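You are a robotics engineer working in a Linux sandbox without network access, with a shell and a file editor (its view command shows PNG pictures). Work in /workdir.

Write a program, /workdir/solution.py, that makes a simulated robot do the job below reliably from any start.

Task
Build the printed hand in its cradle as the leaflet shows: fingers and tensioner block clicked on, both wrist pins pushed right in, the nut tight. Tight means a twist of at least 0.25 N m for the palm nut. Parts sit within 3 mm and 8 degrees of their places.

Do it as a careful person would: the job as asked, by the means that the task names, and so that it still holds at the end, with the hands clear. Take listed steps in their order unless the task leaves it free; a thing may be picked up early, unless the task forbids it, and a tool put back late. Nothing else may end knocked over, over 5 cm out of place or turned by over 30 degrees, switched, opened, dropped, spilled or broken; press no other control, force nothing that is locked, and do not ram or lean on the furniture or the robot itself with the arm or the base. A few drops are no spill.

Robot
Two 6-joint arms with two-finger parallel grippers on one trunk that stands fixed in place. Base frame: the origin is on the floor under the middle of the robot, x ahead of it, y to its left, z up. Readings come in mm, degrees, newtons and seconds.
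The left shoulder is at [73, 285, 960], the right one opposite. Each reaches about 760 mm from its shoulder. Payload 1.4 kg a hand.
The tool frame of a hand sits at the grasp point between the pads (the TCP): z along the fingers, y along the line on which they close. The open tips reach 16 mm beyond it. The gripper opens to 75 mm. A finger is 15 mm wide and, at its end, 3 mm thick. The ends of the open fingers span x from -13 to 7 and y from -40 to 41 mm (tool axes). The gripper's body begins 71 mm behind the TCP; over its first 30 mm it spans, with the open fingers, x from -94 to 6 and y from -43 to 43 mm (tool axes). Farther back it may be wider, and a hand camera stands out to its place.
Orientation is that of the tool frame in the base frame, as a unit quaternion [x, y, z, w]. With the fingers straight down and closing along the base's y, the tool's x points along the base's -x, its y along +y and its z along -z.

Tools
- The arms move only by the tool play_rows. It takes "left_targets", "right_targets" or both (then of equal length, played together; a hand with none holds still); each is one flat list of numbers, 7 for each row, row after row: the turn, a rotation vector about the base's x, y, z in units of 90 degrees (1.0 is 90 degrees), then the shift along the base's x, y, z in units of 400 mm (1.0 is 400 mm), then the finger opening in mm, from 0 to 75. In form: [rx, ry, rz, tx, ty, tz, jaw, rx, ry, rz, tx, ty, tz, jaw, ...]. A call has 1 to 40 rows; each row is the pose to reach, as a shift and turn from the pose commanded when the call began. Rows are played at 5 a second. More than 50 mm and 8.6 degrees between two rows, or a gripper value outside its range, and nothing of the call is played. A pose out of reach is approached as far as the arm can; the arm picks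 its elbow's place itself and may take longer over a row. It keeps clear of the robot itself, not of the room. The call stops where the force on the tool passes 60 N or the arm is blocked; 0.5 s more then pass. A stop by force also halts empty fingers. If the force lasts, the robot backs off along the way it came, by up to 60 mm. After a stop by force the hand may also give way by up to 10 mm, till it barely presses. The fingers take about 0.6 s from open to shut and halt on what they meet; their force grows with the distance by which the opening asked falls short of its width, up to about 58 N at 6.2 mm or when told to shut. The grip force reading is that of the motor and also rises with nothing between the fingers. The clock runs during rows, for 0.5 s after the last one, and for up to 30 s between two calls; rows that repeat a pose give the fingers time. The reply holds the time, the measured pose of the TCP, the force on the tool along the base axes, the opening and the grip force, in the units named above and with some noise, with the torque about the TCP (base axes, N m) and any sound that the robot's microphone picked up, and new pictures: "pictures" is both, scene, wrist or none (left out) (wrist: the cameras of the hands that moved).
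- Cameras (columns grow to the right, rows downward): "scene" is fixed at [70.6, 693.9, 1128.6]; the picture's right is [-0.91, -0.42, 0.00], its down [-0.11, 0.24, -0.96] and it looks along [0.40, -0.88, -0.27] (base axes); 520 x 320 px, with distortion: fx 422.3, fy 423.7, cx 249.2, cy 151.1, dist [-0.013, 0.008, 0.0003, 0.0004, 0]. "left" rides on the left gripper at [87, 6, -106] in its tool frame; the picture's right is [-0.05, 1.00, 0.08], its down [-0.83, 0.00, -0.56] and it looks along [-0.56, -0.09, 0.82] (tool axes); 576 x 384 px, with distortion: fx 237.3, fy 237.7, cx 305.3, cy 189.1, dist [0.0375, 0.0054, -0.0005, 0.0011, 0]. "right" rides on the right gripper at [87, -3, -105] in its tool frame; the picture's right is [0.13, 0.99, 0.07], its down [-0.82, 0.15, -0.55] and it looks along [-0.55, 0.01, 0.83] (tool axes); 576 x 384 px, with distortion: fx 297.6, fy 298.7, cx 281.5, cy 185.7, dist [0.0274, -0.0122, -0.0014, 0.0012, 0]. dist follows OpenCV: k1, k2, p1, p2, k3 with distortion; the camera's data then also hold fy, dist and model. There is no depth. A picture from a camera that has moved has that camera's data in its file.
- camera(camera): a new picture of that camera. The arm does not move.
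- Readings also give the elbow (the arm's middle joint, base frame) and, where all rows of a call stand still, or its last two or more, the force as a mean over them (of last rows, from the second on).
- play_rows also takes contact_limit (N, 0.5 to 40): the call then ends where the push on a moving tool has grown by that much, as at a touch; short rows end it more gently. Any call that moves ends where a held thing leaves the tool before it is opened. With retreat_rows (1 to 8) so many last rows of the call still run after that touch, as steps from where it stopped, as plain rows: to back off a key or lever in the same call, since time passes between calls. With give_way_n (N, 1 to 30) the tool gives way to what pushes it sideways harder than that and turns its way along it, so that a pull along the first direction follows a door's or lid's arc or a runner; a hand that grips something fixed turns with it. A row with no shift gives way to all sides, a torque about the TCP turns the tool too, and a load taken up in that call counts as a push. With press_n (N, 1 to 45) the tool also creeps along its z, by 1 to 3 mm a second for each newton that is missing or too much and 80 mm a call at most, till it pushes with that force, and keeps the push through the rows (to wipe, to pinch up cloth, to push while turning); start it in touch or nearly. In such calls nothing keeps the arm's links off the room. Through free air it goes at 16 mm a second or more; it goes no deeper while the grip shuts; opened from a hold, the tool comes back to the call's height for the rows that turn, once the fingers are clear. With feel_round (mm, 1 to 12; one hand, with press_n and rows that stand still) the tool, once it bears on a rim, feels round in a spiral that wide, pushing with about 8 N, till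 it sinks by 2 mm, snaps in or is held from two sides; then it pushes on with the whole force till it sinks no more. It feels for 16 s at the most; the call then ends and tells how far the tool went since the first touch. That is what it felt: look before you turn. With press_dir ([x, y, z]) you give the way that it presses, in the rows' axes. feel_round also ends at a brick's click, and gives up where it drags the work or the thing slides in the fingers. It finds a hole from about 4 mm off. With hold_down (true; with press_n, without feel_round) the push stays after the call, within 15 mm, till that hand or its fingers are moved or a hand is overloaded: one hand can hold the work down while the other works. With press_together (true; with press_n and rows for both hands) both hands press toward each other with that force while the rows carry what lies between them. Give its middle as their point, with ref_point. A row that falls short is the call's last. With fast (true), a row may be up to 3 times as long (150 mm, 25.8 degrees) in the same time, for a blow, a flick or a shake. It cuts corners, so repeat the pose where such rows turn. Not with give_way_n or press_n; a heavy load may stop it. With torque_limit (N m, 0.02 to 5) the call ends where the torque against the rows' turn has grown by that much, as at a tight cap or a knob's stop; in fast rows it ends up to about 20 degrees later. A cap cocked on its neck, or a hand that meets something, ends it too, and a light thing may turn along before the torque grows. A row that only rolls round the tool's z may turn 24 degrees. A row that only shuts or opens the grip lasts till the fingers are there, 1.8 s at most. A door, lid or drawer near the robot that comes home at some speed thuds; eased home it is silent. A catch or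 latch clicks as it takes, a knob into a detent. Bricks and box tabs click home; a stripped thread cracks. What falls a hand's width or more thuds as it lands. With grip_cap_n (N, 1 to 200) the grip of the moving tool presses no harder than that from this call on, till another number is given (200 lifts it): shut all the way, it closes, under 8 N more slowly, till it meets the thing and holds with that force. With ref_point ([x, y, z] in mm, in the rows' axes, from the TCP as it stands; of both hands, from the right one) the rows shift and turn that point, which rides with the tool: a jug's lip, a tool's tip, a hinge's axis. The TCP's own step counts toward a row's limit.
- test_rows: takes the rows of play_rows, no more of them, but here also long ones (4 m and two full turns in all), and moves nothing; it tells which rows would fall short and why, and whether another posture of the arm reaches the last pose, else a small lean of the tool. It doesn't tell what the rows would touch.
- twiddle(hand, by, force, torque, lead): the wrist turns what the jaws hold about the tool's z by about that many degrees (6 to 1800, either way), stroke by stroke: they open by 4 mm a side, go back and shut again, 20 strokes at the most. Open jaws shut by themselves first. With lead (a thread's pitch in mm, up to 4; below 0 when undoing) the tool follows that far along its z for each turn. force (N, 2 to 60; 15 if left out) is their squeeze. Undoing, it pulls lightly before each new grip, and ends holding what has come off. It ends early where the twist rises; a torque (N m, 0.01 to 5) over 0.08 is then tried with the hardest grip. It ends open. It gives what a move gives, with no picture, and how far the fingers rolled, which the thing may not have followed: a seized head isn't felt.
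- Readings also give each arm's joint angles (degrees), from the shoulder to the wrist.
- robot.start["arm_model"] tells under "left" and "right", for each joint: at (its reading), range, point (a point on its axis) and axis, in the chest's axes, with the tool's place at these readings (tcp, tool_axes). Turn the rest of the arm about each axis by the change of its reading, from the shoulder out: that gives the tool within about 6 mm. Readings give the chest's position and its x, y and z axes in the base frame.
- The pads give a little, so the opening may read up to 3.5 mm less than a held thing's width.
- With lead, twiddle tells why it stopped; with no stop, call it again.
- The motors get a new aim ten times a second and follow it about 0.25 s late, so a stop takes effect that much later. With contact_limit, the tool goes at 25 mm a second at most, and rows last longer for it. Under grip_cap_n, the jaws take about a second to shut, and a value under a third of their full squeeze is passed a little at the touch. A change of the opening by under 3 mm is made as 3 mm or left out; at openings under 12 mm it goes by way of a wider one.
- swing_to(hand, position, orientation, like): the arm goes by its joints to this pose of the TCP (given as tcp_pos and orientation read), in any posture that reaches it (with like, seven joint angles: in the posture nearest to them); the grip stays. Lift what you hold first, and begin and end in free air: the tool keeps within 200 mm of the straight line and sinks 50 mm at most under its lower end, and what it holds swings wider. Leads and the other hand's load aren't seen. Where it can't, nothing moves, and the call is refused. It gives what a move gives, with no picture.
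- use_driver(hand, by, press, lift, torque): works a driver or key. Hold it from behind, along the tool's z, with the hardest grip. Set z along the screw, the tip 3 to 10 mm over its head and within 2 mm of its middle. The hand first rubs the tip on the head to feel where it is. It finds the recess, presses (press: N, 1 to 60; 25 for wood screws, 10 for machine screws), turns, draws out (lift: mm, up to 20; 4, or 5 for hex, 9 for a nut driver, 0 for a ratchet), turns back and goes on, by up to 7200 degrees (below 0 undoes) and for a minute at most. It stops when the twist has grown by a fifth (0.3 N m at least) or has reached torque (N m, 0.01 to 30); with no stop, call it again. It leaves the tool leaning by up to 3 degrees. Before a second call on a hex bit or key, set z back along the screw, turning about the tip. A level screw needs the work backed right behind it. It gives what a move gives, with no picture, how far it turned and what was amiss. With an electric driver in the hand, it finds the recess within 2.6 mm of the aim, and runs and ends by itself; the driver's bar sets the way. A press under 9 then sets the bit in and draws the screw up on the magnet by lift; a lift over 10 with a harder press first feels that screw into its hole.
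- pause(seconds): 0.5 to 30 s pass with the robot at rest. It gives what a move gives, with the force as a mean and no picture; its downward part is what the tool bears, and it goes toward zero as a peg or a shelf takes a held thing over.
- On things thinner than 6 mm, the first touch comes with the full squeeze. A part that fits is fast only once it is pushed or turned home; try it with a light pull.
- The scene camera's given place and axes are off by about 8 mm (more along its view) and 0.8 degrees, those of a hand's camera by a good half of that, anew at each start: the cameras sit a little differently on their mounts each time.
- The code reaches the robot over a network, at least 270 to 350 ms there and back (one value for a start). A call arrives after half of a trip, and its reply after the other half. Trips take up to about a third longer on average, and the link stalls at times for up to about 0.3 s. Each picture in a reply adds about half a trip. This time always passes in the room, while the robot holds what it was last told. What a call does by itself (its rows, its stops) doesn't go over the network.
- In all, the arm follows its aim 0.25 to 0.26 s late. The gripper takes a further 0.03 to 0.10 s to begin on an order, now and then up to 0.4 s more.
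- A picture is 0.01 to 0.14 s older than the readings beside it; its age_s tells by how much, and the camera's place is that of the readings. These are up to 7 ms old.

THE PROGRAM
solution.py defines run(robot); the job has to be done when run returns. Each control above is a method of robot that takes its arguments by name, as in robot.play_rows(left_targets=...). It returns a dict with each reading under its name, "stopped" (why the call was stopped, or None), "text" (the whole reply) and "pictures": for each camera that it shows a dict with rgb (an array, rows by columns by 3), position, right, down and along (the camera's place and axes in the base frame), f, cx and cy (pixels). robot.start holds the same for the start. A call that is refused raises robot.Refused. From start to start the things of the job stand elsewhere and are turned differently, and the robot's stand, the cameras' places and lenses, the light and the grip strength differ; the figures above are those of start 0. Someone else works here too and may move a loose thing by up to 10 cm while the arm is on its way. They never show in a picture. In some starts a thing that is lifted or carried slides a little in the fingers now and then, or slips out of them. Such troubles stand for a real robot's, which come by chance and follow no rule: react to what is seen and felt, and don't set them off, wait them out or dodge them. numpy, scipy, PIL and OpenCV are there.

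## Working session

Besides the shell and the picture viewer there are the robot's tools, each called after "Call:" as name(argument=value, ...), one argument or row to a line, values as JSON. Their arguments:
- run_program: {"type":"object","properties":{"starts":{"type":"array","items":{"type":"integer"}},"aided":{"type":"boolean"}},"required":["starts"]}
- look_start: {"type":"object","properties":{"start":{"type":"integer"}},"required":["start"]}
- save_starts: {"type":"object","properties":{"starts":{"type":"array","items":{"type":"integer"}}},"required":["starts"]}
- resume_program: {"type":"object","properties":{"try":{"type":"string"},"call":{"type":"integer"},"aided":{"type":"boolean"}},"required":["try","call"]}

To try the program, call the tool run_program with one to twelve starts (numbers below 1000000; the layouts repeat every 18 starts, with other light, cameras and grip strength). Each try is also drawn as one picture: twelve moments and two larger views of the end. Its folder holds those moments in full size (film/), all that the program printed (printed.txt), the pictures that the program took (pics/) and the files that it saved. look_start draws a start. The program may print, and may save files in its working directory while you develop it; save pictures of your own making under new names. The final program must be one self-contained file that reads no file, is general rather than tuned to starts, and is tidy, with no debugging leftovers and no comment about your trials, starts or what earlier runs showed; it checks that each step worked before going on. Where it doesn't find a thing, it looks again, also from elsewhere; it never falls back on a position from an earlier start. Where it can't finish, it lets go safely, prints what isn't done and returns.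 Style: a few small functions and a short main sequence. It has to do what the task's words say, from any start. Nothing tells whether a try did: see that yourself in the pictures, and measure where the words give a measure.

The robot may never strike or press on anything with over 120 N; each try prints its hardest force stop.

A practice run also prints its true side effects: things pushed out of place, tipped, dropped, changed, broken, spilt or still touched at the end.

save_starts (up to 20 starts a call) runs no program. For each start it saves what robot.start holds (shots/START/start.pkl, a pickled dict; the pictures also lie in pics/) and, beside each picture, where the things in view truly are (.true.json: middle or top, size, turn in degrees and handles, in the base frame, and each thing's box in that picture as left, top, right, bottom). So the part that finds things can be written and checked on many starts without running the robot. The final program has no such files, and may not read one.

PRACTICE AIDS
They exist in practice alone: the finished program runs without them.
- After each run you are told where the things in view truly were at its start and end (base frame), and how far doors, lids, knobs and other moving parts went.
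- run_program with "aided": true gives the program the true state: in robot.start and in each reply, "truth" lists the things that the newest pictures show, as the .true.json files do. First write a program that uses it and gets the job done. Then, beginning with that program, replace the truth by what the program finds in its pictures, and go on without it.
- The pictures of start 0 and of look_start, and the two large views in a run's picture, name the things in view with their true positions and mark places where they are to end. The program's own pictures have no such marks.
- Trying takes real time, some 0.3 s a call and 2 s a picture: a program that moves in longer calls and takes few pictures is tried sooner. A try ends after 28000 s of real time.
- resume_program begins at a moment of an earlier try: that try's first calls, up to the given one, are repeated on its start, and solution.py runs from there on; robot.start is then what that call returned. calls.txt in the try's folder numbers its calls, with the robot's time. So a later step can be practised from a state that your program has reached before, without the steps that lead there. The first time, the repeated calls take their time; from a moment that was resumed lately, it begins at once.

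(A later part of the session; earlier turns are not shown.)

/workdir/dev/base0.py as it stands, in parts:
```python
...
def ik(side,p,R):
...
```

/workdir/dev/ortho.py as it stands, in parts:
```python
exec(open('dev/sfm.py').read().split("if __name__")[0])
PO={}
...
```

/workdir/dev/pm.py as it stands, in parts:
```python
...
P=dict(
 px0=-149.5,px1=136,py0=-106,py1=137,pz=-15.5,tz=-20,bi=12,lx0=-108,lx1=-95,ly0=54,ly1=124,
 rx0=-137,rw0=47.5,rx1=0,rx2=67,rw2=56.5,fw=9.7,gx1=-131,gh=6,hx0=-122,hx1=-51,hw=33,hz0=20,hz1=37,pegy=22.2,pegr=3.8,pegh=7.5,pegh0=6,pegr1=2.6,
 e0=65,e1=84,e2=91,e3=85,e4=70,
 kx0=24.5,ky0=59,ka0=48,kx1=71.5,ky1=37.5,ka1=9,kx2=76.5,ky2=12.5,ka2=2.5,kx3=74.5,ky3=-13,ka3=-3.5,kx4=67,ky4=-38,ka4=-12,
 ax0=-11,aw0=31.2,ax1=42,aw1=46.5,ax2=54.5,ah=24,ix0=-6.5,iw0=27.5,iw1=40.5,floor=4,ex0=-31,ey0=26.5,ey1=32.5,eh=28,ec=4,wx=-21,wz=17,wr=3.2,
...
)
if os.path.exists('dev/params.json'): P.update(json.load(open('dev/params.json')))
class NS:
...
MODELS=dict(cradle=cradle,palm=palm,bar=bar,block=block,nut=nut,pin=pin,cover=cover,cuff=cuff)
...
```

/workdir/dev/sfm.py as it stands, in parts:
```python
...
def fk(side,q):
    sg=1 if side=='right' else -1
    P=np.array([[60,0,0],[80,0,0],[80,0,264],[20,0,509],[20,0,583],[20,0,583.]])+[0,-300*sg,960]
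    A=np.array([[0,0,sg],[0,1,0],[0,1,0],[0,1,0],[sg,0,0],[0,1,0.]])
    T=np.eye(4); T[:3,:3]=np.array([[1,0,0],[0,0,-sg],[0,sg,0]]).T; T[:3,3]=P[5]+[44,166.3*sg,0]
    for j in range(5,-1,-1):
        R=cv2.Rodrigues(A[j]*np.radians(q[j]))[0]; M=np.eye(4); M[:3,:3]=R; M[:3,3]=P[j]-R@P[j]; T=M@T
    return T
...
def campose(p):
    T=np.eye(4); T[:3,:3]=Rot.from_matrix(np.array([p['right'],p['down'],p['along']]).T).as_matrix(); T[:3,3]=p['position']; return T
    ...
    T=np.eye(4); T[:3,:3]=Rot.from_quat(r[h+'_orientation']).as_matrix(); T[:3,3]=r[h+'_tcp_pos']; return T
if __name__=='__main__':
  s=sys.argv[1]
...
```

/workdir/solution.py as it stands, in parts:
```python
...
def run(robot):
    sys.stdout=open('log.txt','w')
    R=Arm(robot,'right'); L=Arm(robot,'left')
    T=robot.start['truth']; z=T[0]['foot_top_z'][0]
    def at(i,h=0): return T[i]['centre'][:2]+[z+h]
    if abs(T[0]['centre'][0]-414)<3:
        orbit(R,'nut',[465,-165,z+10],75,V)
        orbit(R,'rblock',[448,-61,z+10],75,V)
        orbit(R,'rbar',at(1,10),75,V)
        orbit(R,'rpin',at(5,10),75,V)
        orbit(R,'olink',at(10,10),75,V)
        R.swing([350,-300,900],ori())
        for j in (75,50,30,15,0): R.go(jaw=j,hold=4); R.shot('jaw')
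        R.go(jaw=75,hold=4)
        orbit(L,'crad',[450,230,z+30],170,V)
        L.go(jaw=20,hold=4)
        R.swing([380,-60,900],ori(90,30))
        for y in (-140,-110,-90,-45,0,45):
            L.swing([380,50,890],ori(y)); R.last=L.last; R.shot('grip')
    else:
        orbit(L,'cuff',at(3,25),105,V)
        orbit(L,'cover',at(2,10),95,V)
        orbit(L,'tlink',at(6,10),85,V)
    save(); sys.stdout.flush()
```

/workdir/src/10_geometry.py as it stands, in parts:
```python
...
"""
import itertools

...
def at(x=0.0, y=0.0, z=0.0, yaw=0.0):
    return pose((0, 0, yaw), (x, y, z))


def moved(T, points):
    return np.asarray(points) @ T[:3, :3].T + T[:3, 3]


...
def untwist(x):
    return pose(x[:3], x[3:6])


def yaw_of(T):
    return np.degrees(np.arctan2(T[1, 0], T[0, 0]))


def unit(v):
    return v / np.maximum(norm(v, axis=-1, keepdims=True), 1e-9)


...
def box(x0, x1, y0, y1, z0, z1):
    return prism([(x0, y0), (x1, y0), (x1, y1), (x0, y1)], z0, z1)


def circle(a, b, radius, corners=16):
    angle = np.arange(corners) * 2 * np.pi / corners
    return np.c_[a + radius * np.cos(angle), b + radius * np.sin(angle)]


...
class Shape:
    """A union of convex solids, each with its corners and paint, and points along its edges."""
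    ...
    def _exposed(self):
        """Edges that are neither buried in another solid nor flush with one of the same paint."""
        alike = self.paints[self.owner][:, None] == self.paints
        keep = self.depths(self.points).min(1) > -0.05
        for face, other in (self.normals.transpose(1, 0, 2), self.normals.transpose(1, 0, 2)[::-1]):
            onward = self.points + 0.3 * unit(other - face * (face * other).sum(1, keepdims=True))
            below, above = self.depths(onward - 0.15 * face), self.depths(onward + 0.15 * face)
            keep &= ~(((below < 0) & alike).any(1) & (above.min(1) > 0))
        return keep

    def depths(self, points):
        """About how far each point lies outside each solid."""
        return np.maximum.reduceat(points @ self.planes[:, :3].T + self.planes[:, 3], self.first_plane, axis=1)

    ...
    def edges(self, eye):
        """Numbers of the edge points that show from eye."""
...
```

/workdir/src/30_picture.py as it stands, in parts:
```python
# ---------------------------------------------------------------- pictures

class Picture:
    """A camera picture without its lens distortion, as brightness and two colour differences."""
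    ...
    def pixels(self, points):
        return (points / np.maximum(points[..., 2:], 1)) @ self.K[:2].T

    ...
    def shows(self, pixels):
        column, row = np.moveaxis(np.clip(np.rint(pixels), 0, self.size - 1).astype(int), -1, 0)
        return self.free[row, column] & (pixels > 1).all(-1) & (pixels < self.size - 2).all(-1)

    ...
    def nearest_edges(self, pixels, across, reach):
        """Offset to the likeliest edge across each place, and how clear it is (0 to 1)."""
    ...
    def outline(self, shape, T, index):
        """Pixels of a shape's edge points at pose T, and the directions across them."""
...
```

View /workdir/v/a.png

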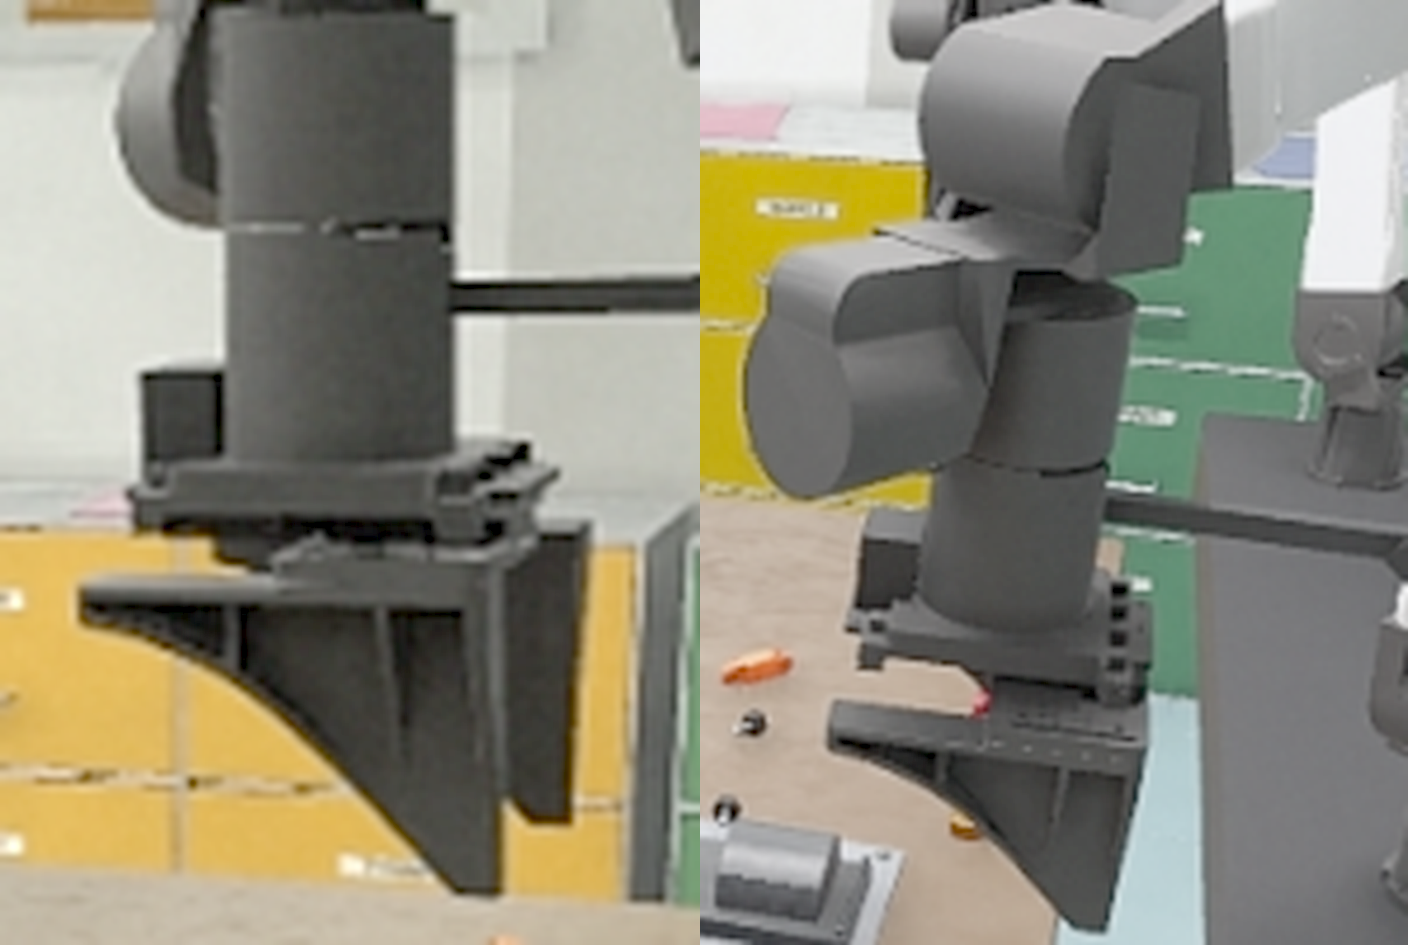

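```bash
cd /workdir; cat >> dev/pm.py <<'E'
for k,v in dict(Gx=5.5,Gb0=-4.5,Gz0=15.5,Gt0=3,Gi0=0.,Gz1=-11.5,Gb1=-23,Gt1=8.2,Gi1=1,Gz2=-55,Gb2=-56,Gt2=26.4,Gi2=3,Gz3=-63.5,Gb3=-80,Hz1=-11.5,Hb1=-26,Ht1=7.8,Hz2=-52.5,Hb2=-56,Ht2=23.8,Hz3=-71,Hz4=-65,Hy=-35.5).items(): P.setdefault(k,v)
def jaw(p,long,s):
    lv=[(p.Gz0,p.Gb0,p.Gi0,p.Gt0)]+([(p.Hz1,p.Hb1,p.Gi1,p.Ht1),(p.Hz2,p.Hb2,p.Gi2,p.Ht2),(p.Hz3,-94,p.Gi2,p.Ht2)] if long else [(p.Gz1,p.Gb1,p.Gi1,p.Gt1),(p.Gz2,p.Gb2,p.Gi2,p.Gt2),(p.Gz3,p.Gb3,p.Gi2,p.Gt2)])
    R=[np.array([(x,s*y,z) for x in (b,p.Gx) for y in (i,t)]) for z,b,i,t in lv]
    S=[(np.vstack([a,b]),'black') for a,b in zip(R,R[1:])]
    if long: S.append((box(-45,p.Gx,s*p.Hy,s*p.Gi2,p.Hz3,p.Hz4),'black'))
    return S
for l in (0,1):
    for s in (1,-1): MODELS[f'jaw{l}{s}']=lambda p,l=l,s=s:jaw(p,l,s)
E
cat > dev/fitmodel.py <<'E'
exec(open('dev/sfm.py').read().split("if __name__")[0])
exec(open('src/10_geometry.py').read());exec(open('src/30_picture.py').read());exec(open('dev/pm.py').read())
SC=json.load(open('data/scales.json'))
class Fit:
    """obs: (picture, model, [var names], fn(vars)->T incl. scale)"""
    def __init__(s): s.v={}; s.v0={}; s.sig={}; s.obs=[]; s.P0=dict(P)
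    def var(s,n,x,sig): 
        if n not in s.v: s.v[n]=np.array(x,float); s.v0[n]=np.array(x,float); s.sig[n]=np.ones(len(x))*sig
        return n
    def step(s,reach,free=(),psig=2.,only=None,quiet=False):
        off={};n=0
        for k in s.v: off[k]=n; n+=len(s.v[k])
        free=list(free); N=n+len(free); H=np.zeros((N,N)); g=np.zeros(N)
        for k in s.v:
            i=off[k]+np.arange(len(s.v[k])); H[i,i]+=s.sig[k]**-2; g[i]+=(s.v0[k]-s.v[k])/s.sig[k]**2
        for j,k in enumerate(free): H[n+j,n+j]+=psig**-2; g[n+j]+=(s.P0[k]-P[k])/psig**2*.3
        s.sh={};dv={};st={}
        for m in set(o[1] for o in s.obs):
            s.sh[m]=Shape(MODELS[m](NS(P)),2.5 if m=='cradle' else 1.2); L=[];I=[]
            for j,k in enumerate(free):
                d=(np.vstack([c for c,_ in MODELS[m](NS({**P,k:P[k]+.01}))])-s.sh[m].corners)/.01
                if abs(d).max()>1e-6: L.append(d);I.append(n+j)
            dv[m]=(np.array(L).reshape(len(L),len(s.sh[m].corners),3),I)
        s.score=[]
        for pic,m,names,fn in s.obs:
            sh=s.sh[m]; T=fn(*[s.v[k] for k in names]); s.score.append(0)
            idx=sh.edges(inv(T)[:3,3]); X,px,nr=pic.outline(sh,T,idx); k=pic.shows(px)&(X[:,2]>20)
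            if k.sum()<15: continue
            idx,X,px,nr=idx[k],X[k],px[k],nr[k]; r,c=pic.nearest_edges(px,nr,reach)
            a=nr*np.diag(pic.K)[:2]/X[:,2:]; D=np.c_[a,-(a*X[:,:2]).sum(1)/X[:,2]]
            J=[];I=[]
            for k in names:
                for j in range(len(s.v[k])):
                    s.v[k][j]+=1e-3; T2=fn(*[s.v[q] for q in names]); s.v[k][j]-=1e-3
                    J.append(((moved(T2,sh.points[idx])-X)*D).sum(1)/1e-3); I.append(off[k]+j)
            R=sh.rows[idx]; d=dv[m][0]; dp=d[:,R[:,0].astype(int)]*(1-R[:,3:4])+d[:,R[:,1].astype(int)]*R[:,3:4]
            J=np.vstack([np.array(J),((dp@T[:3,:3].T)*D).sum(2)]).T; I=np.array(I+dv[m][1])
            sg=max(.4,reach*.3); w=c*sh.share[idx]/(1+(r/sg)**2)**2/sg**2*.1
            H[np.ix_(I,I)]+=(J.T*w)@J; g[I]+=(J.T*w)@r
            st.setdefault(m,[]).extend(abs(r[c>.5])); s.score[-1]=np.mean(c*(abs(r)<1))
        d=np.linalg.solve(H,g)*1.4; s.sd=dict(zip(free,np.sqrt(np.diag(inv(H)))[n:]))
        for k in s.v: s.v[k]+=d[off[k]:off[k]+len(s.v[k])]
        for j,k in enumerate(free): P[k]+=d[n+j]
        if not quiet: print(reach,' '.join('%s %.2f'%(m,np.median(v)) for m,v in sorted(st.items())))
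    def draw(s,pic,z=3,model=None,size=None):
        im=cv2.resize((255*(pic.rgb[...,::-1]/255)**.7).astype(np.uint8),None,fx=z,fy=z,interpolation=cv2.INTER_CUBIC); c=None
        for p,m,names,fn in s.obs:
            if p is not pic: continue
            sh=s.sh[m]; T=fn(*[s.v[k] for k in names]); X,px,nr=pic.outline(sh,T,sh.edges(inv(T)[:3,3])); k=pic.shows(px)&(X[:,2]>20)
            if m==model and k.any() and (c is None or k.sum()/X[:,2].mean()>best): c=(px[k].min(0)+px[k].max(0))/2*z; best=k.sum()/X[:,2].mean()
            for u in px[k]: cv2.circle(im,tuple((((u+.5)*z-.5)*8).astype(int).tolist()),6,(0,255,0),-1,cv2.LINE_AA,3)
        if size: im=cv2.getRectSubPix(im,size,tuple(c.round()))
        return im[::-1,::-1]
def grid(ims,cols,out='v/a.png'):
    ims=list(ims)+[ims[0]*0]*(-len(ims)%cols); cv2.imwrite(out,np.vstack([np.hstack(ims[i:i+cols]) for i in range(0,len(ims),cols)]))
def mount(s,h):
    d=pickle.load(open(f'shots/{s}/start.pkl','rb')); return inv(fk(h,np.delete(d['arm_model'][h]['at'],2)))@campose(d['pictures'][h]),d
def keep(keys):
    o=json.load(open('dev/params.json')) if os.path.exists('dev/params.json') else {}
    o.update({k:round(float(P[k]),3) for k in keys}); json.dump(o,open('dev/params.json','w'))
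E
cat > dev/fitgrip.py <<'E'
exec(open('dev/fitmodel.py').read())
F=Fit(); pics=[]
def add(s,h,p,op,X):
    pic=Picture(p); pics.append(pic); v=F.var(f'm{s}{h}',np.zeros(6),np.array([.3,.3,.3,2.5,2.5,5])); sg=1 if h=='left' else -1
    for l,side in ((1,sg),(0,-sg)): F.obs.append((pic,f'jaw{l}{side}',[v],lambda e,X=X,y=side*op/2:inv(X@untwist(e))@at(y=y)))
for s in range(18):
    for h in ('left','right'):
        X,d=mount(s,h); add(s,h,d['pictures'][h],d[h+'_opening'],X)
import re
ops=[float(re.search(r'open (\S+)',l)[1]) for l in open('runs/005_start7/log.txt') if '350. -300.' in l][1:6]; print(ops)
for i,op in enumerate(ops[:3]): add(7,'right',pickle.load(open(f'data/s7r_jaw0{i}.pkl','rb'))['pictures']['right'],op,mount(7,'right')[0])
for r in (24,24,24,16,16,16,8,8,8,4,4): F.step(r,quiet=True)
free=[k for k in P if k[0] in 'GH' and len(k)>1 and k not in('Gx','Gi0','Gi1','Gi2')]
for r in (4,4,3,3,2,2,2,2,2,2): F.step(r,free,quiet=True)
F.step(2,free)
print({k:round(float(P[k]),1) for k in free}); M=np.array(list(F.v.values())); print(M.mean(0),M.std(0),F.v['m7right'],F.v['m7left'],F.v['m0right'],F.v['m14left']); print(np.array(F.score).reshape(-1,2).mean(1))
grid([F.draw(pics[i],1.6) for i in (0,15,20,38)],2); keep(free)
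pickle.dump(F.v,open('data/mounts.p','wb'))
E
time python3 dev/fitgrip.py
```

```text
[75.0, 50.1, 30.0, 15.1, 0.0]
2 jaw0-1 0.20 jaw01 0.28 jaw1-1 0.40 jaw11 0.24
{'Gb0': -6.2, 'Gz0': 13.3, 'Gt0': 2.8, 'Gz1': -12.4, 'Gb1': -29.4, 'Gt1': 7.4, 'Gz2': -55.4, 'Gb2': -65.3, 'Gt2': 25.4, 'Gz3': -63.3, 'Gb3': -77.6, 'Hz1': -13.1, 'Hb1': -30.5, 'Ht1': 7.5, 'Hz2': -50.7, 'Hb2': -61.7, 'Ht2': 23.2, 'Hz3': -70.0, 'Hz4': -65.1, 'Hy': -35.2}
[-0.02  0.06  0.04  0.37  0.17  0.64] [0.15 0.16 0.2  2.21 1.64 3.16] [ 0.27 -0.03 -0.02  0.35  0.32 -1.9 ] [-0.33 -0.13 -0.03 -2.97 -0.91  3.66] [ 0.03  0.13  0.07  2.26 -2.05 -0.59] [ 0.08 -0.18  0.01 -1.3   0.41 -5.14]
[0.66 0.22 0.7  0.58 0.67 0.63 0.59 0.33 0.62 0.36 0.67 0.63 0.53 0.55 0.64 0.28 0.69 0.64 0.67 0.24 0.64 0.65 0.28 0.28 0.3  0.3  0.42 0.69 0.54 0.78 0.64 0.54 0.7
 0.31 0.6  0.23 0.27 0.28 0.33]
real	0m5.491s
user	0m7.917s
sys	0m0.128s
```

View /workdir/v/a.png

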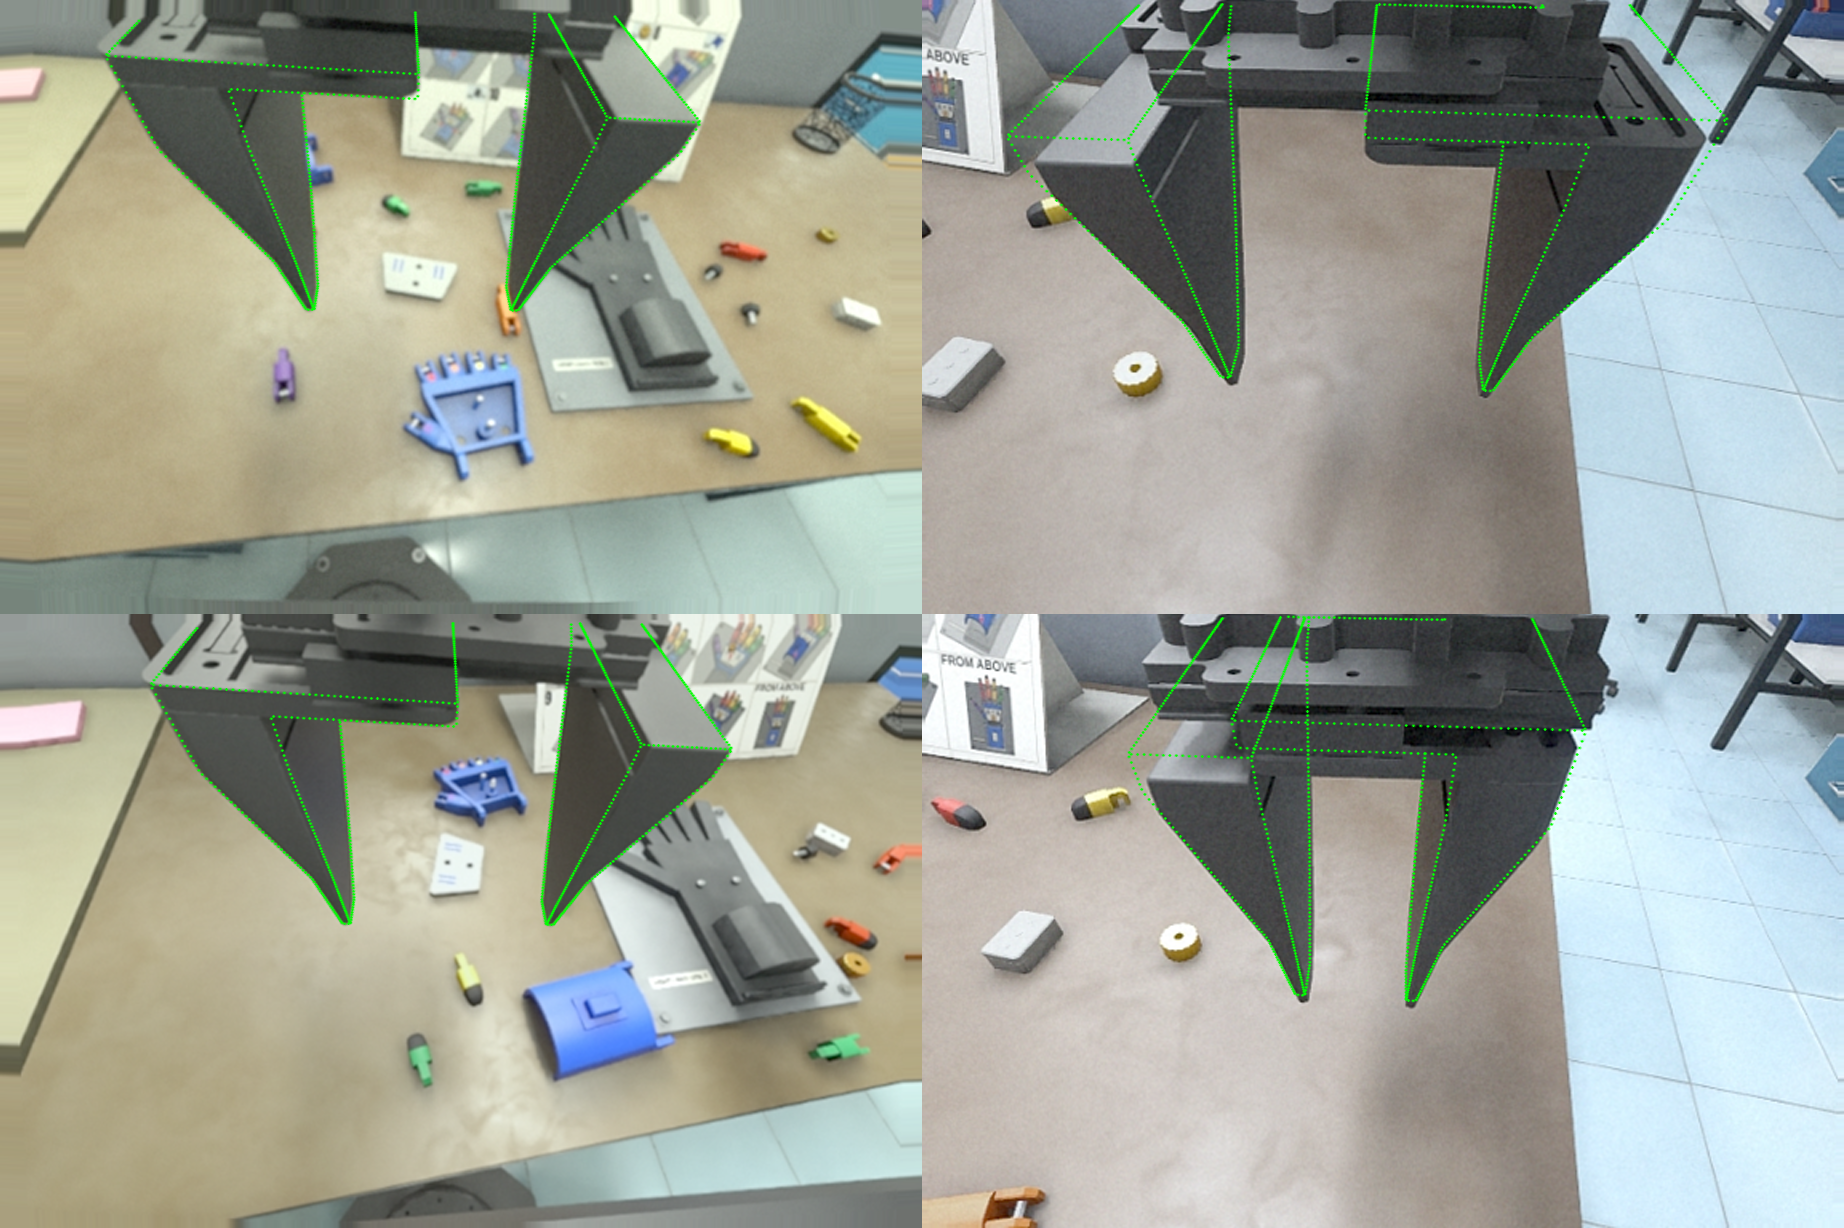

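```bash
cd /workdir; rm dev/params.json; python3 - <<'E'
s=open('src/30_picture.py').read().rstrip('\n')+'''

    @functools.cached_property
    def grain(self):
        """The doubled direction of the edges at each pixel, longer where they are clear."""
        dx, dy = (cv2.Sobel(self.tones, -1, *order) / 8 for order in ((1, 0), (0, 1)))
        power = (dx * dx + dy * dy).sum(2) + 16 * (self.tones[..., 0] / 100 + 0.2)
        return np.dstack([(dx * dx - dy * dy).sum(2), 2 * (dx * dy).sum(2)]) * (self.free / power)[..., None]

    def agreement(self, shape, poses, index, blur):
        """How well the given edge points lie on edges of like direction, for many poses."""
        grain = cv2.GaussianBlur(self.grain, (0, 0), blur)
        ends = np.float32(np.insert([shape.points[index], shape.points[index] + shape.tangents[index]], 3, 1, axis=2))
        scores = []
        for batch in np.array_split(np.float32(self.K @ np.asarray(poses)[:, :3]), len(poses) // 2000 + 1):
            start, end = (p[..., :2] / np.maximum(p[..., 2:], 1) for p in (e @ batch.transpose(0, 2, 1) for e in ends))
            u, v = np.moveaxis(unit(end - start), 2, 0)
            found = cv2.remap(grain, np.ascontiguousarray(start), None, cv2.INTER_LINEAR)
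            scores.append((found[..., 0] * (v * v - u * u) - found[..., 1] * 2 * u * v).mean(1))
        return np.concatenate(scores)


'''
open('src/30_picture.py','w').write(s)
s=open('src/10_geometry.py').read().replace('import itertools','import functools\nimport itertools'); open('src/10_geometry.py','w').write(s)
s=open('dev/fitgrip.py').read()
s=s.replace("for r in (24,24,24,16,16,16,8,8,8,4,4): F.step(r,quiet=True)","""G=np.array(list(itertools.product(np.arange(-12,12.1,1),np.arange(-12,12.1,1),np.arange(-20,20.1,1.5)))); E=np.tile(np.eye(4),(len(G),1,1)); E[:,:3,3]=-G; tot={}
for pic,m,names,fn in F.obs:
    sh=Shape(MODELS[m](NS(P)),4); T=fn(np.zeros(6)); tot[names[0]]=tot.get(names[0],0)+pic.agreement(sh,E@T,sh.edges(inv(T)[:3,3]),1.5)
for k in tot: F.v[k][3:]=G[tot[k].argmax()]
for r in (4,4): F.step(r,quiet=True)""")
open('dev/fitgrip.py','w').write(s)
E
time python3 dev/fitgrip.py
```

```text
[75.0, 50.1, 30.0, 15.1, 0.0]
2 jaw0-1 0.18 jaw01 0.20 jaw1-1 0.22 jaw11 0.24
{'Gb0': -6.4, 'Gz0': 14.2, 'Gt0': 2.7, 'Gz1': -12.0, 'Gb1': -29.9, 'Gt1': 7.4, 'Gz2': -54.4, 'Gb2': -65.5, 'Gt2': 25.3, 'Gz3': -62.4, 'Gb3': -80.7, 'Hz1': -12.4, 'Hb1': -30.6, 'Ht1': 7.5, 'Hz2': -49.9, 'Hb2': -62.0, 'Ht2': 23.2, 'Hz3': -69.0, 'Hz4': -64.2, 'Hy': -35.2}
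[-0.06  0.02  0.    0.47  0.41  0.83] [0.17 0.17 0.23 2.54 2.31 5.71] [-0.34  0.08  0.12  0.38  1.02 -7.85] [-0.31 -0.11 -0.06 -3.07 -1.43  4.49] [-0.02  0.17 -0.14  6.82  2.51  5.93] [ 0.08 -0.22 -0.   -1.23 -0.19 -4.31]
[0.66 0.7  0.71 0.58 0.68 0.63 0.59 0.67 0.61 0.7  0.67 0.64 0.52 0.58 0.64 0.61 0.71 0.65 0.35 0.57 0.63 0.65 0.63 0.73 0.6  0.66 0.58 0.7  0.55 0.78 0.65 0.58 0.7
 0.72 0.61 0.59 0.62 0.58 0.56]
real	0m12.760s
user	0m14.156s
sys	0m0.987s
```

```bash
cd /workdir; sed -i "s/k not in('Gx','Gi0','Gi1','Gi2')/k not in('Gi0','Gi1','Gi2')/; s/np.arange(-20,20.1,1.5)/np.arange(-24,24.1,1.5)/; s/(0,15,20,38)/(18,15)/" dev/fitgrip.py; python3 dev/fitgrip.py
cat > dev/fitparts.py <<'E'
exec(open('dev/fitmodel.py').read())
F=Fit(); pics={}; MT=pickle.load(open('data/mounts.p','rb'))
def smat(s): return np.diag([s,s,s,1.])
TM=['palm','bar','cover','cuff','pin','pin']+[f'{k}{i}' for i in range(5) for k in ('link','tip')]
def truthpose(m,t,s):
    p=NS(P); c=np.vstack([c for c,_ in MODELS[m](p)]); a=getattr(p,'ka'+m[-1]) if m[-1].isdigit() else 0
    c=moved(at(yaw=a),c); mid=(c.min(0)+c.max(0))/2
    T=at(*t['centre'][:2],0,t['yaw']+(90 if m!='pin' else PINYAW))@at(*(-mid[:2]*s),0,a); return [T[0,3],T[1,3],yaw_of(T)]
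PINYAW=180
def gripmask(pic,X,h,op):
    m=np.zeros(pic.free.shape,np.uint8); sg=1 if h=='left' else -1
    S=[c+[0,side*op/2,0] for l,side in ((1,sg),(0,-sg)) for c,_ in jaw(NS(P),l,side)]+[box(-94,2,-48,48,-110,-70)]
    for c in S: cv2.fillConvexPoly(m,cv2.convexHull(pic.pixels(moved(inv(X),c)).astype(np.int32)),1)
    pic.free&=cv2.dilate(m,np.ones((7,7)))==0
def session(tag,s,h,off,extra,skip=()):
    X,d=mount(s,h); tr=json.load(open(f'shots/{s}/pics/000_scene.true.json'))['things']; z=tr[0]['foot_top_z'][0]
    a=F.var('arm'+tag,off,np.array([.01,3,3,3,3,3])); e=F.var('mnt'+tag,MT[f'm{s}{h}'],np.array([.2,.2,.2,.5,.5,1])); w=F.var('w'+tag,[0,0,0,0],np.array([20,20,10,2]))
    inst=[(m,F.var(f'o{tag}_{i}',truthpose(m,t,SC[s]),1.)) for i,(m,t) in enumerate(zip(TM,tr)) if i not in skip]+[(m,F.var(f'o{tag}_{m}',x,10 if m=='cradle' else 1)) for m,x in extra]
    mine=[]
    for f in sorted(glob.glob(f'data/s{tag}_*.pkl')):
        if 'jaw' in f: continue
        p=pickle.load(open(f,'rb'))['pictures'][h]; pic=pics[f[5:-4]]=Picture(p); T=campose(p)@inv(X); q=ik(h,T[:3,3],Rot.from_matrix(T[:3,:3])); gripmask(pic,X@untwist(F.v[e]),h,75)
        c=F.var('c'+f,np.zeros(6),np.array([.15]*3+[.3]*3))
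        FK=functools.lru_cache(8)(lambda a,q=q:fk(h,q+a))
        for m,o in inst:
            fn=lambda a,e,w,c,o,FK=FK,m=m:inv(FK(tuple(a))@X@untwist(e)@untwist(c))@at(450+w[0],w[1],w[2],w[3])@at(o[0]-450,o[1],z-(P['tz']*SC[s] if m=='cradle' else 0),o[2])@smat(SC[s])
            n=[a,e,w,c,o]; T=fn(*[F.v[k] for k in n])
            if T[2,3]>30 and norm(T[:3,3])<(420 if m=='cradle' else 330) and (m=='cradle' or pic.shows(pic.pixels(T[:3,3]))): mine.append((pic,m,n,fn))
    F.obs+=mine
    # coarse world shift
    sh={m:Shape(MODELS[m](NS(P)),4) for m,_ in inst}
    def search(obs,G):
        tot=0
        for pic,m,n,fn in obs:
            T=fn(*[F.v[k] for k in n]); R=T[:3,:3]/SC[s]@at(yaw=-F.v[n[4]][2])[:3,:3]; E=np.tile(T,(len(G),1,1)); E[:,:3,3]+=G@R.T
            tot=tot+pic.agreement(sh[m],E,sh[m].edges(inv(T)[:3,3]),1.5)
        return G[tot.argmax()],tot.max()/len(obs)
    g=np.arange(-20,20.1,1.5); b=search([o for o in mine if o[1]!='cradle'][::3],np.array(list(itertools.product(g,g,g[6:-6])))); F.v[w][:3]=b[0]; print(tag,b,len(mine))
    ob=[o for o in mine if o[1]=='cradle']
    if ob: g=np.arange(-45,45,1.5); b=search(ob,np.array(list(itertools.product(g,g,[0])))); F.v[ob[0][2][4]][:2]+=b[0][:2]; print(b)
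def show(names,model,z,size,cols,out='v/a.png'): grid([F.draw(pics[n],z,model,size) for n in names],cols,out)
def setup():
    session('0',0,'right',[0,.18,.97,2.79,-2.68,3.82],[('cradle',[443,-268,7.26])],[12])
    session('7',7,'left',[0,.39,.12,-2.94,-1.16,-.53],[('cradle',[450,230,-12])])
    session('7r',7,'right',[0,1.56,.2,-3.49,1.56,-3.57],[('nut',[465,-165,0]),('block',[448,-61,175])])
    session('14',14,'left',[0,1.32,.73,-.77,-1.93,.44],[])
if __name__=='__main__':
    setup()
    for r in (6,5,4,3): F.step(r,quiet=r>3)
    print({k:v for k,v in F.v.items() if k[0] in 'aw' or 'cradle' in k and k[0]=='o'})
    pickle.dump(F.v,open('data/vars.p','wb'))
    grid([F.draw(pics[n],1.6) for n in ('s0_cradle00','s7_cradle08','s7r_block03','s14_cuff02')],2)
E
time python3 dev/fitparts.py
```

```text
[75.0, 50.1, 30.0, 15.1, 0.0]
2 jaw0-1 0.18 jaw01 0.19 jaw1-1 0.21 jaw11 0.19
{'Gb0': -6.4, 'Gz0': 14.2, 'Gt0': 2.7, 'Gz1': -12.2, 'Gb1': -30.0, 'Gt1': 7.4, 'Gz2': -54.5, 'Gb2': -65.7, 'Gt2': 25.1, 'Gz3': -62.5, 'Gb3': -79.9, 'Hz1': -12.5, 'Hb1': -30.5, 'Ht1': 7.5, 'Hz2': -49.5, 'Hb2': -61.9, 'Ht2': 23.0, 'Hz3': -69.1, 'Hz4': -64.3, 'Hy': -35.1, 'Gx': 5.7}
[-0.03  0.03  0.02  0.47  0.34  0.93] [0.17 0.18 0.22 2.54 2.28 5.75] [-0.24  0.13  0.14  0.25  1.15 -7.89] [-0.31 -0.16 -0.1  -2.96 -1.49  4.39] [-0.03  0.15 -0.07  6.93  2.22  6.53] [ 0.12 -0.24 -0.03 -1.2  -0.17 -4.4 ]
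[0.64 0.76 0.71 0.58 0.66 0.63 0.58 0.68 0.61 0.7  0.67 0.63 0.53 0.58 0.64 0.6  0.7  0.64 0.68 0.56 0.63 0.63 0.63 0.73 0.59 0.65 0.57 0.7  0.53 0.76 0.64 0.57 0.7
 0.72 0.61 0.59 0.61 0.58 0.56]
0 (array([-18.5,  11.5,  -2. ]), np.float32(0.14880818)) 163
(array([19.5, -1.5,  0. ]), np.float32(0.12841886))
7 (array([10., -2., -5.]), np.float32(0.30632618)) 132
(array([-13.5,  -9. ,   0. ]), np.float32(0.06911821))
7r (array([  8.5,  -6.5, -11. ]), np.float32(0.23092003)) 167
14 (array([ -5. ,  -6.5, -11. ]), np.float32(0.29738545)) 84
3 bar 0.56 block 1.00 cover 0.52 cradle 0.97 cuff 0.83 link0 0.69 link1 0.91 link2 0.88 link3 1.00 link4 0.65 nut 0.95 palm 1.04 pin 0.80 tip0 1.00 tip1 1.03 tip2 0.89 tip3 1.17 tip4 0.48
{'arm0': array([-0.  ,  0.1 ,  1.18,  2.37, -2.74,  4.04]), 'w0': array([-17.72,  11.32,  -2.49,   0.07]), 'o0_cradle': array([ 462.59, -268.73,    7.09]), 'arm7': array([ 0.  ,  0.02,  0.35, -2.98, -1.24, -0.58]), 'w7': array([ 9.13, -3.16, -2.92, -0.15]), 'o7_cradle': array([436.24, 221.88, -11.87]), 'arm7r': array([ 0.  ,  1.04,  0.61, -3.79,  1.7 , -3.61]), 'w7r': array([ 9.84, -6.28, -9.25, -0.32]), 'arm14': array([-0.  ,  0.88,  0.81, -0.87, -1.87,  0.23]), 'w14': array([-6.03, -4.97, -9.79, -0.45])}
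real	0m42.774s
user	0m57.632s
sys	0m2.590s
```

View /workdir/v/a.png

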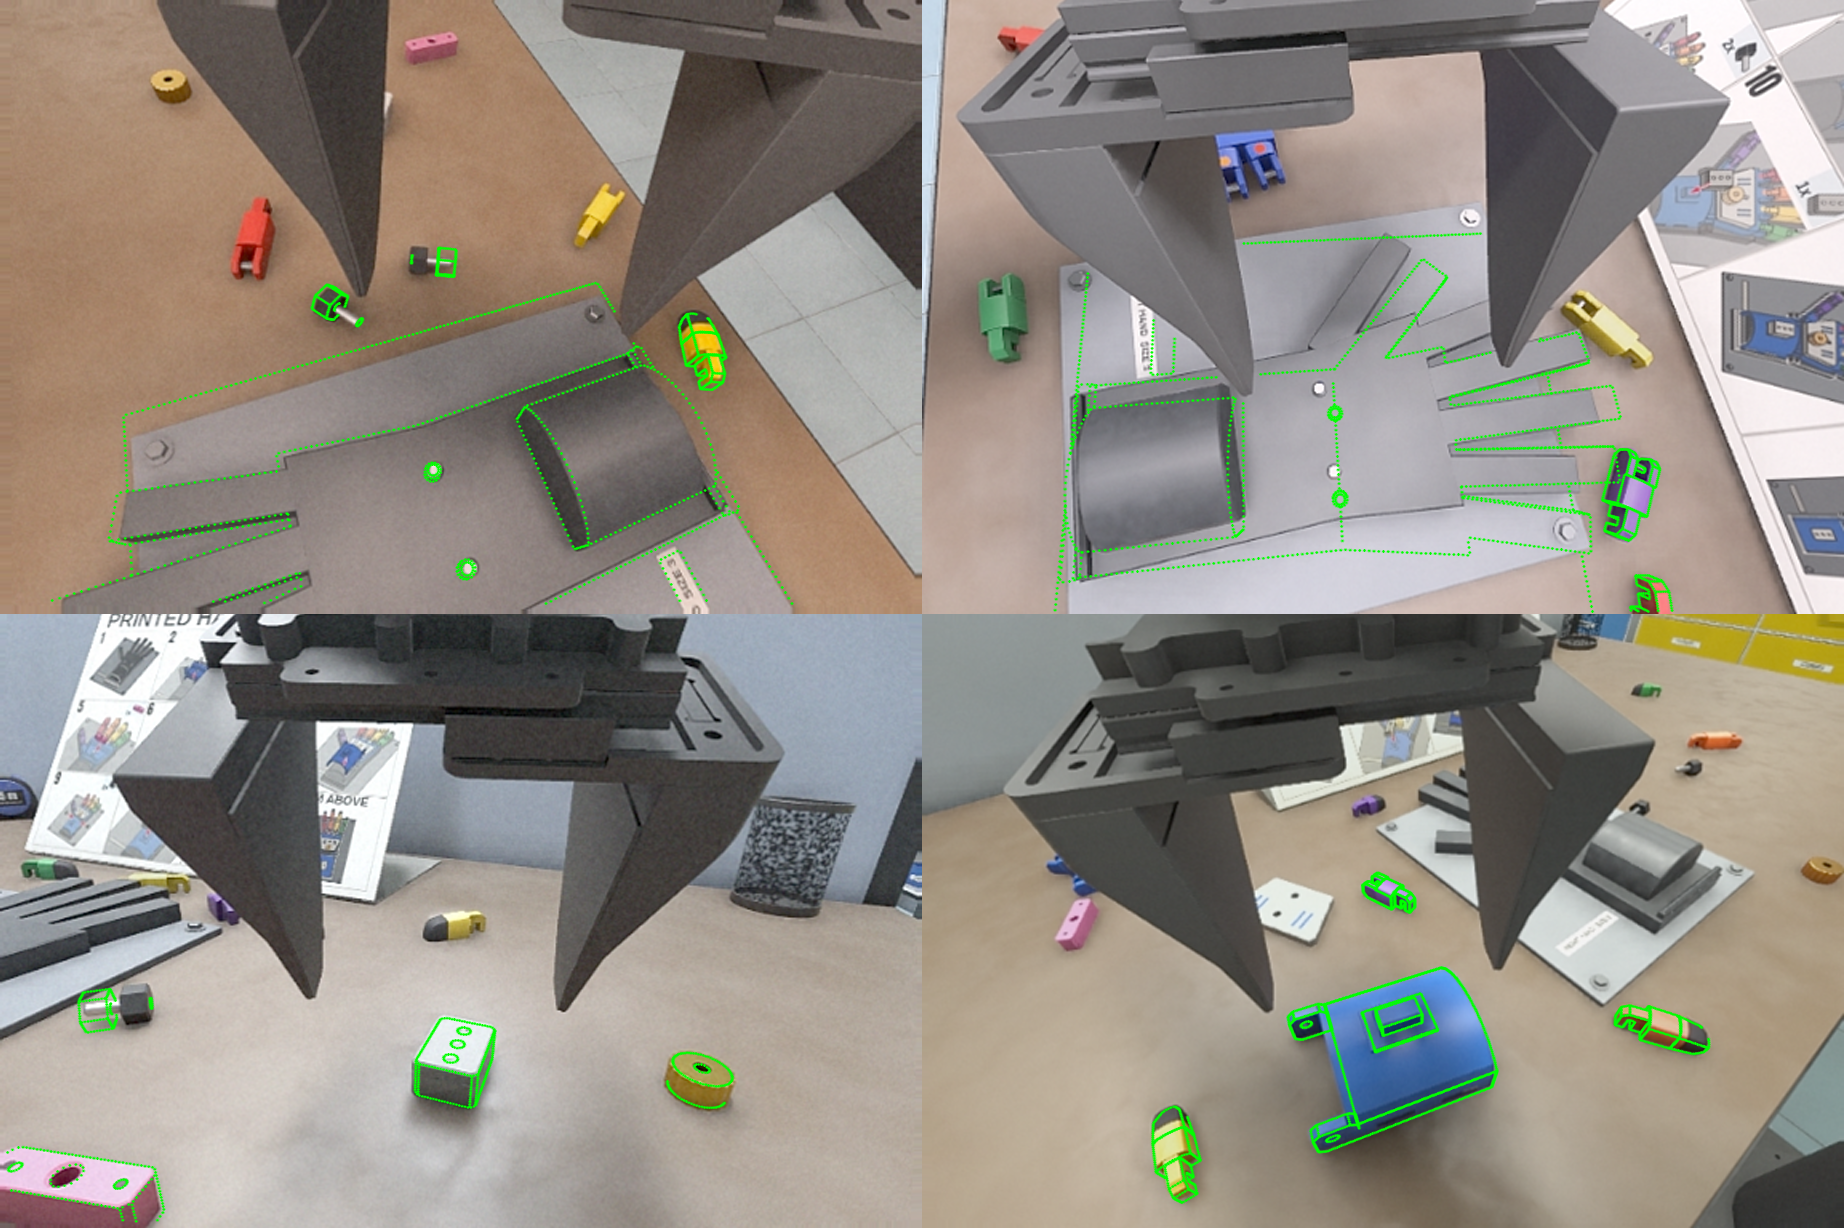

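```bash
cd /workdir; export OMP_NUM_THREADS=1 OPENBLAS_NUM_THREADS=1; python3 - <<'E'
import re
def sub(f,a,b):
    s=open(f).read(); assert a in s,(f,a); open(f,'w').write(s.replace(a,b))
sub('src/10_geometry.py',"        keep = self.depths(self.points)","        alike[np.arange(len(alike)), self.owner] = False\n        keep = self.depths(self.points)")
sub('dev/fitparts.py',"truthpose(m,t,SC[s]),1.)","truthpose(m,{**t,'yaw':t['yaw']+180*(i==4)},SC[s]),1.)")
sub('dev/fitparts.py',"[450,230,-12]","[430,235,-6]")
sub('dev/pm.py',"pz=-15.5,tz=-20","pz=-14,tz=-17")
sub('dev/pm.py',"hx0=-122,hx1=-51,hw=33,hz0=20,hz1=37","hx0=-117,hx1=-51,hw=33,hz0=20,hz1=35")
sub('dev/pm.py',"nr=11.5","nr=12.3")
s=open('dev/fitparts.py').read().split("if __name__=='__main__':")[0]+'''
FIX='bi dotx tbx ky0_ pinz_'.split()
FREE=[k for k in P if not(k[0] in 'GH' and len(k)>1) and k not in FIX]
def report(): print(' '.join('%s=%.1f%s'%(k,P[k],'?' if F.sd[k]>.3 else '') for k in FREE))
if __name__=='__main__':
    setup()
    for r in (6,5,4): F.step(r,quiet=r>4)
    for r in (6,6,5,5,4,4,4,3,3,3,3,2,2,2): F.step(r,FREE,quiet=True)
    F.step(2,FREE); report(); keep(FREE)
    print({k:v for k,v in F.v.items() if k[0] in 'awm' or 'cradle' in k and k[0]=='o'})
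    pickle.dump(F.v,open('data/vars.p','wb'))
    grid([F.draw(pics[n],1.6) for n in ('s0_cradle00','s7_cradle08','s0_cradle08','s7_palm01')],2)
    show(['s7_palm0%d'%i for i in (9,8,4,6)],'palm',3,(800,640),2,'v/b.png')
    show(['s14_cuff0%d'%i for i in (1,3,5,9)]+['s14_cover01','s7_cover01'],'cuff',3,(600,520),3,'v/c.png') if 0 else None
    grid([F.draw(pics[n],z,m,(480,420)) for n,m,z in [('s14_cuff01','cuff',3),('s14_cuff03','cuff',3),('s14_cuff05','cuff',3),('s7_cover01','cover',3),('s7_rlink04','link1',4),('s7_rlink07','link1',4),('s0_ytip02','tip3',4),('s0_ytip05','tip3',4),('s0_pin06','pin',5),('s0_bar02','bar',4),('s0_block02','block',4),('s7r_nut01','nut',6)]],4,'v/c.png')
'''
open('dev/fitparts.py','w').write(s)
E
time python3 dev/fitparts.py
```

```text
0 (array([-17.,  10.,  -2.]), np.float32(0.18020745)) 163
(array([19.5,  1.5,  0. ]), np.float32(0.11798411))
7 (array([10., -2., -5.]), np.float32(0.30691436)) 131
(array([4.5, 1.5, 0. ]), np.float32(0.11980175))
7r (array([  8.5,  -6.5, -11. ]), np.float32(0.24916582)) 167
14 (array([ -5. ,  -6.5, -11. ]), np.float32(0.29776222)) 84
4 bar 0.62 block 1.11 cover 0.58 cradle 1.25 cuff 1.05 link0 0.74 link1 1.14 link2 1.03 link3 1.07 link4 0.78 nut 0.44 palm 1.16 pin 0.76 tip0 1.16 tip1 1.15 tip2 1.13 tip3 1.43 tip4 0.63
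2 bar 0.23 block 0.28 cover 0.23 cradle 0.52 cuff 0.42 link0 0.29 link1 0.37 link2 0.34 link3 0.24 link4 0.29 nut 0.32 palm 0.29 pin 0.41 tip0 0.30 tip1 0.28 tip2 0.38 tip3 0.34 tip4 0.23
px0=-146.9 px1=137.4 py0=-100.5 py1=133.7 pz=-13.3 tz=-13.3 lx0=-105.4 lx1=-93.4 ly0=52.8 ly1=124.5? rx0=-132.8 rw0=47.3 rx1=-1.5? rx2=67.2 rw2=56.6 fw=9.8 gx1=-129.0 gh=5.5 hx0=-115.9 hx1=-50.4 hw=35.0 hz0=21.5 hz1=36.2 pegy=22.3 pegr=2.6? pegh=9.5? pegh0=6.0? pegr1=2.8 e0=66.3? e1=84.9? e2=92.8? e3=87.4? e4=72.6? kx0=21.9 ky0=59.7 ka0=45.7 kx1=71.3 ky1=39.1 ka1=10.0 kx2=76.7 ky2=13.2 ka2=2.9 kx3=74.6 ky3=-13.2 ka3=-4.5 kx4=67.2 ky4=-39.0 ka4=-12.6 ax0=-12.3 aw0=32.2 ax1=41.6 aw1=47.5 ax2=54.4 ah=20.6 ix0=-7.9 iw0=28.0 iw1=41.7 floor=4.0 ex0=-32.2 ey0=26.2 ey1=32.2 eh=23.3 ec=3.3 wx=-20.4 wz=13.3 wr=2.8 sx=2.5 bossr=7.4 studr=3.0 studh=36.8 postx=28.0 postr=3.2 posth=26.8 holer=4.4 dotr=3.9 W=7.8 H=18.3 c1=2.2 c2=3.5? c3=0.7 fx0=8.0 fx1=8.1 fh=13.7 fc=3.9 fy0=4.1 fy1=8.4 pinz=9.0 pinr=0.0 gx0=-7.3 gx=9.0 gy=3.7 gz0=2.2 gz1=16.5 gc=4.0 slot=2.7 slotz=9.8 L0=34.9 L1=43.3 L2=48.0 L3=45.7 L4=37.2? T0=33.8 T1=42.4 T2=45.9 T3=42.4 T4=35.7? C0=19.1 C1=27.8 C2=31.2 C3=27.8 C4=21.1? tw1=7.8 th1=17.3 tw2=6.6 th2=14.1 tw3=4.4 th3=7.6? tm=3.5 tb3=0.0 barl=24.5 barw=6.9 barh=14.1 barc=2.2 barr=3.5 bardx=18.2 bardr=1.4 bl=20.3 bw=13.9 bh=15.1 bc=2.2 bdx=11.7 bdr=2.3 nr=12.4 nh=11.5 nhr=3.2 pr=9.5 pl=10.7 sl=15.6 sr=3.1 vx0=-11.3 vw0=31.9 vx1=41.8 vw1=45.4 vh=8.3 vc=4.1 vr=3.2 vr2=3.2 v1=21.5 v2=28.9 vs0=18.0? vs1=36.0? vsw=0.0 ux0=-121.7? ux1=-32.0? uw=37.7 uz0=25.4 uz1=41.7 ut=4.6 uex=-11.6? uey=34.2 ueh=24.3 uec=1.7 uex0=-44.0? ulx=-74.7? ull=12.7 ulw=7.1 ulh=52.2 upl=20.1 upw=13.9 uph=42.8 uhr=3.6
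{'arm0': array([-0.  , -0.28,  0.99,  2.73, -2.48,  4.14]), 'mnt0': array([ 0.29,  0.14, -0.12,  6.91,  2.6 ,  6.06]), 'w0': array([-20.88,   9.06,   0.34,   0.69]), 'o0_cradle': array([ 463.16, -266.57,    6.42]), 'arm7': array([ 0.  , -0.21,  0.27, -3.01, -1.18, -0.64]), 'mnt7': array([-0.2 , -0.18, -0.13, -2.95, -1.72,  4.05]), 'w7': array([10.78, -2.7 , -0.84, -0.2 ]), 'o7_cradle': array([434.75, 235.52,  -4.37]), 'arm7r': array([ 0.  ,  0.34,  0.53, -3.44,  1.88, -3.68]), 'mnt7r': array([-0.21,  0.16,  0.13,  0.33,  1.08, -9.65]), 'w7r': array([11.47, -6.36, -4.05, -0.49]), 'arm14': array([-0.  ,  0.09,  0.68, -0.29, -2.08,  0.25]), 'mnt14': array([ 0.07, -0.36, -0.22, -1.09, -0.52, -5.58]), 'w14': array([-5.5 , -5.57, -3.04, -0.55])}Traceback (most recent call last):
  File "/workdir/dev/fitparts.py", line 61, in <module>
    grid([F.draw(pics[n],z,m,(480,420)) for n,m,z in [('s14_cuff01','cuff',3),('s14_cuff03','cuff',3),('s14_cuff05','cuff',3),('s7_cover01','cover',3),('s7_rlink04','link1',4),('s7_rlink07','link1',4),('s0_ytip02','tip3',4),('s0_ytip05','tip3',4),('s0_pin06','pin',5),('s0_bar02','bar',4),('s0_block02','block',4),('s7r_nut01','nut',6)]],4,'v/c.png')
          ~~~~~~^^^^^^^^^^^^^^^^^^^^^^^
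  File "<string>", line 52, in draw
AttributeError: 'NoneType' object has no attribute 'round'

real	1m37.343s
user	1m37.559s
sys	0m2.534s
```

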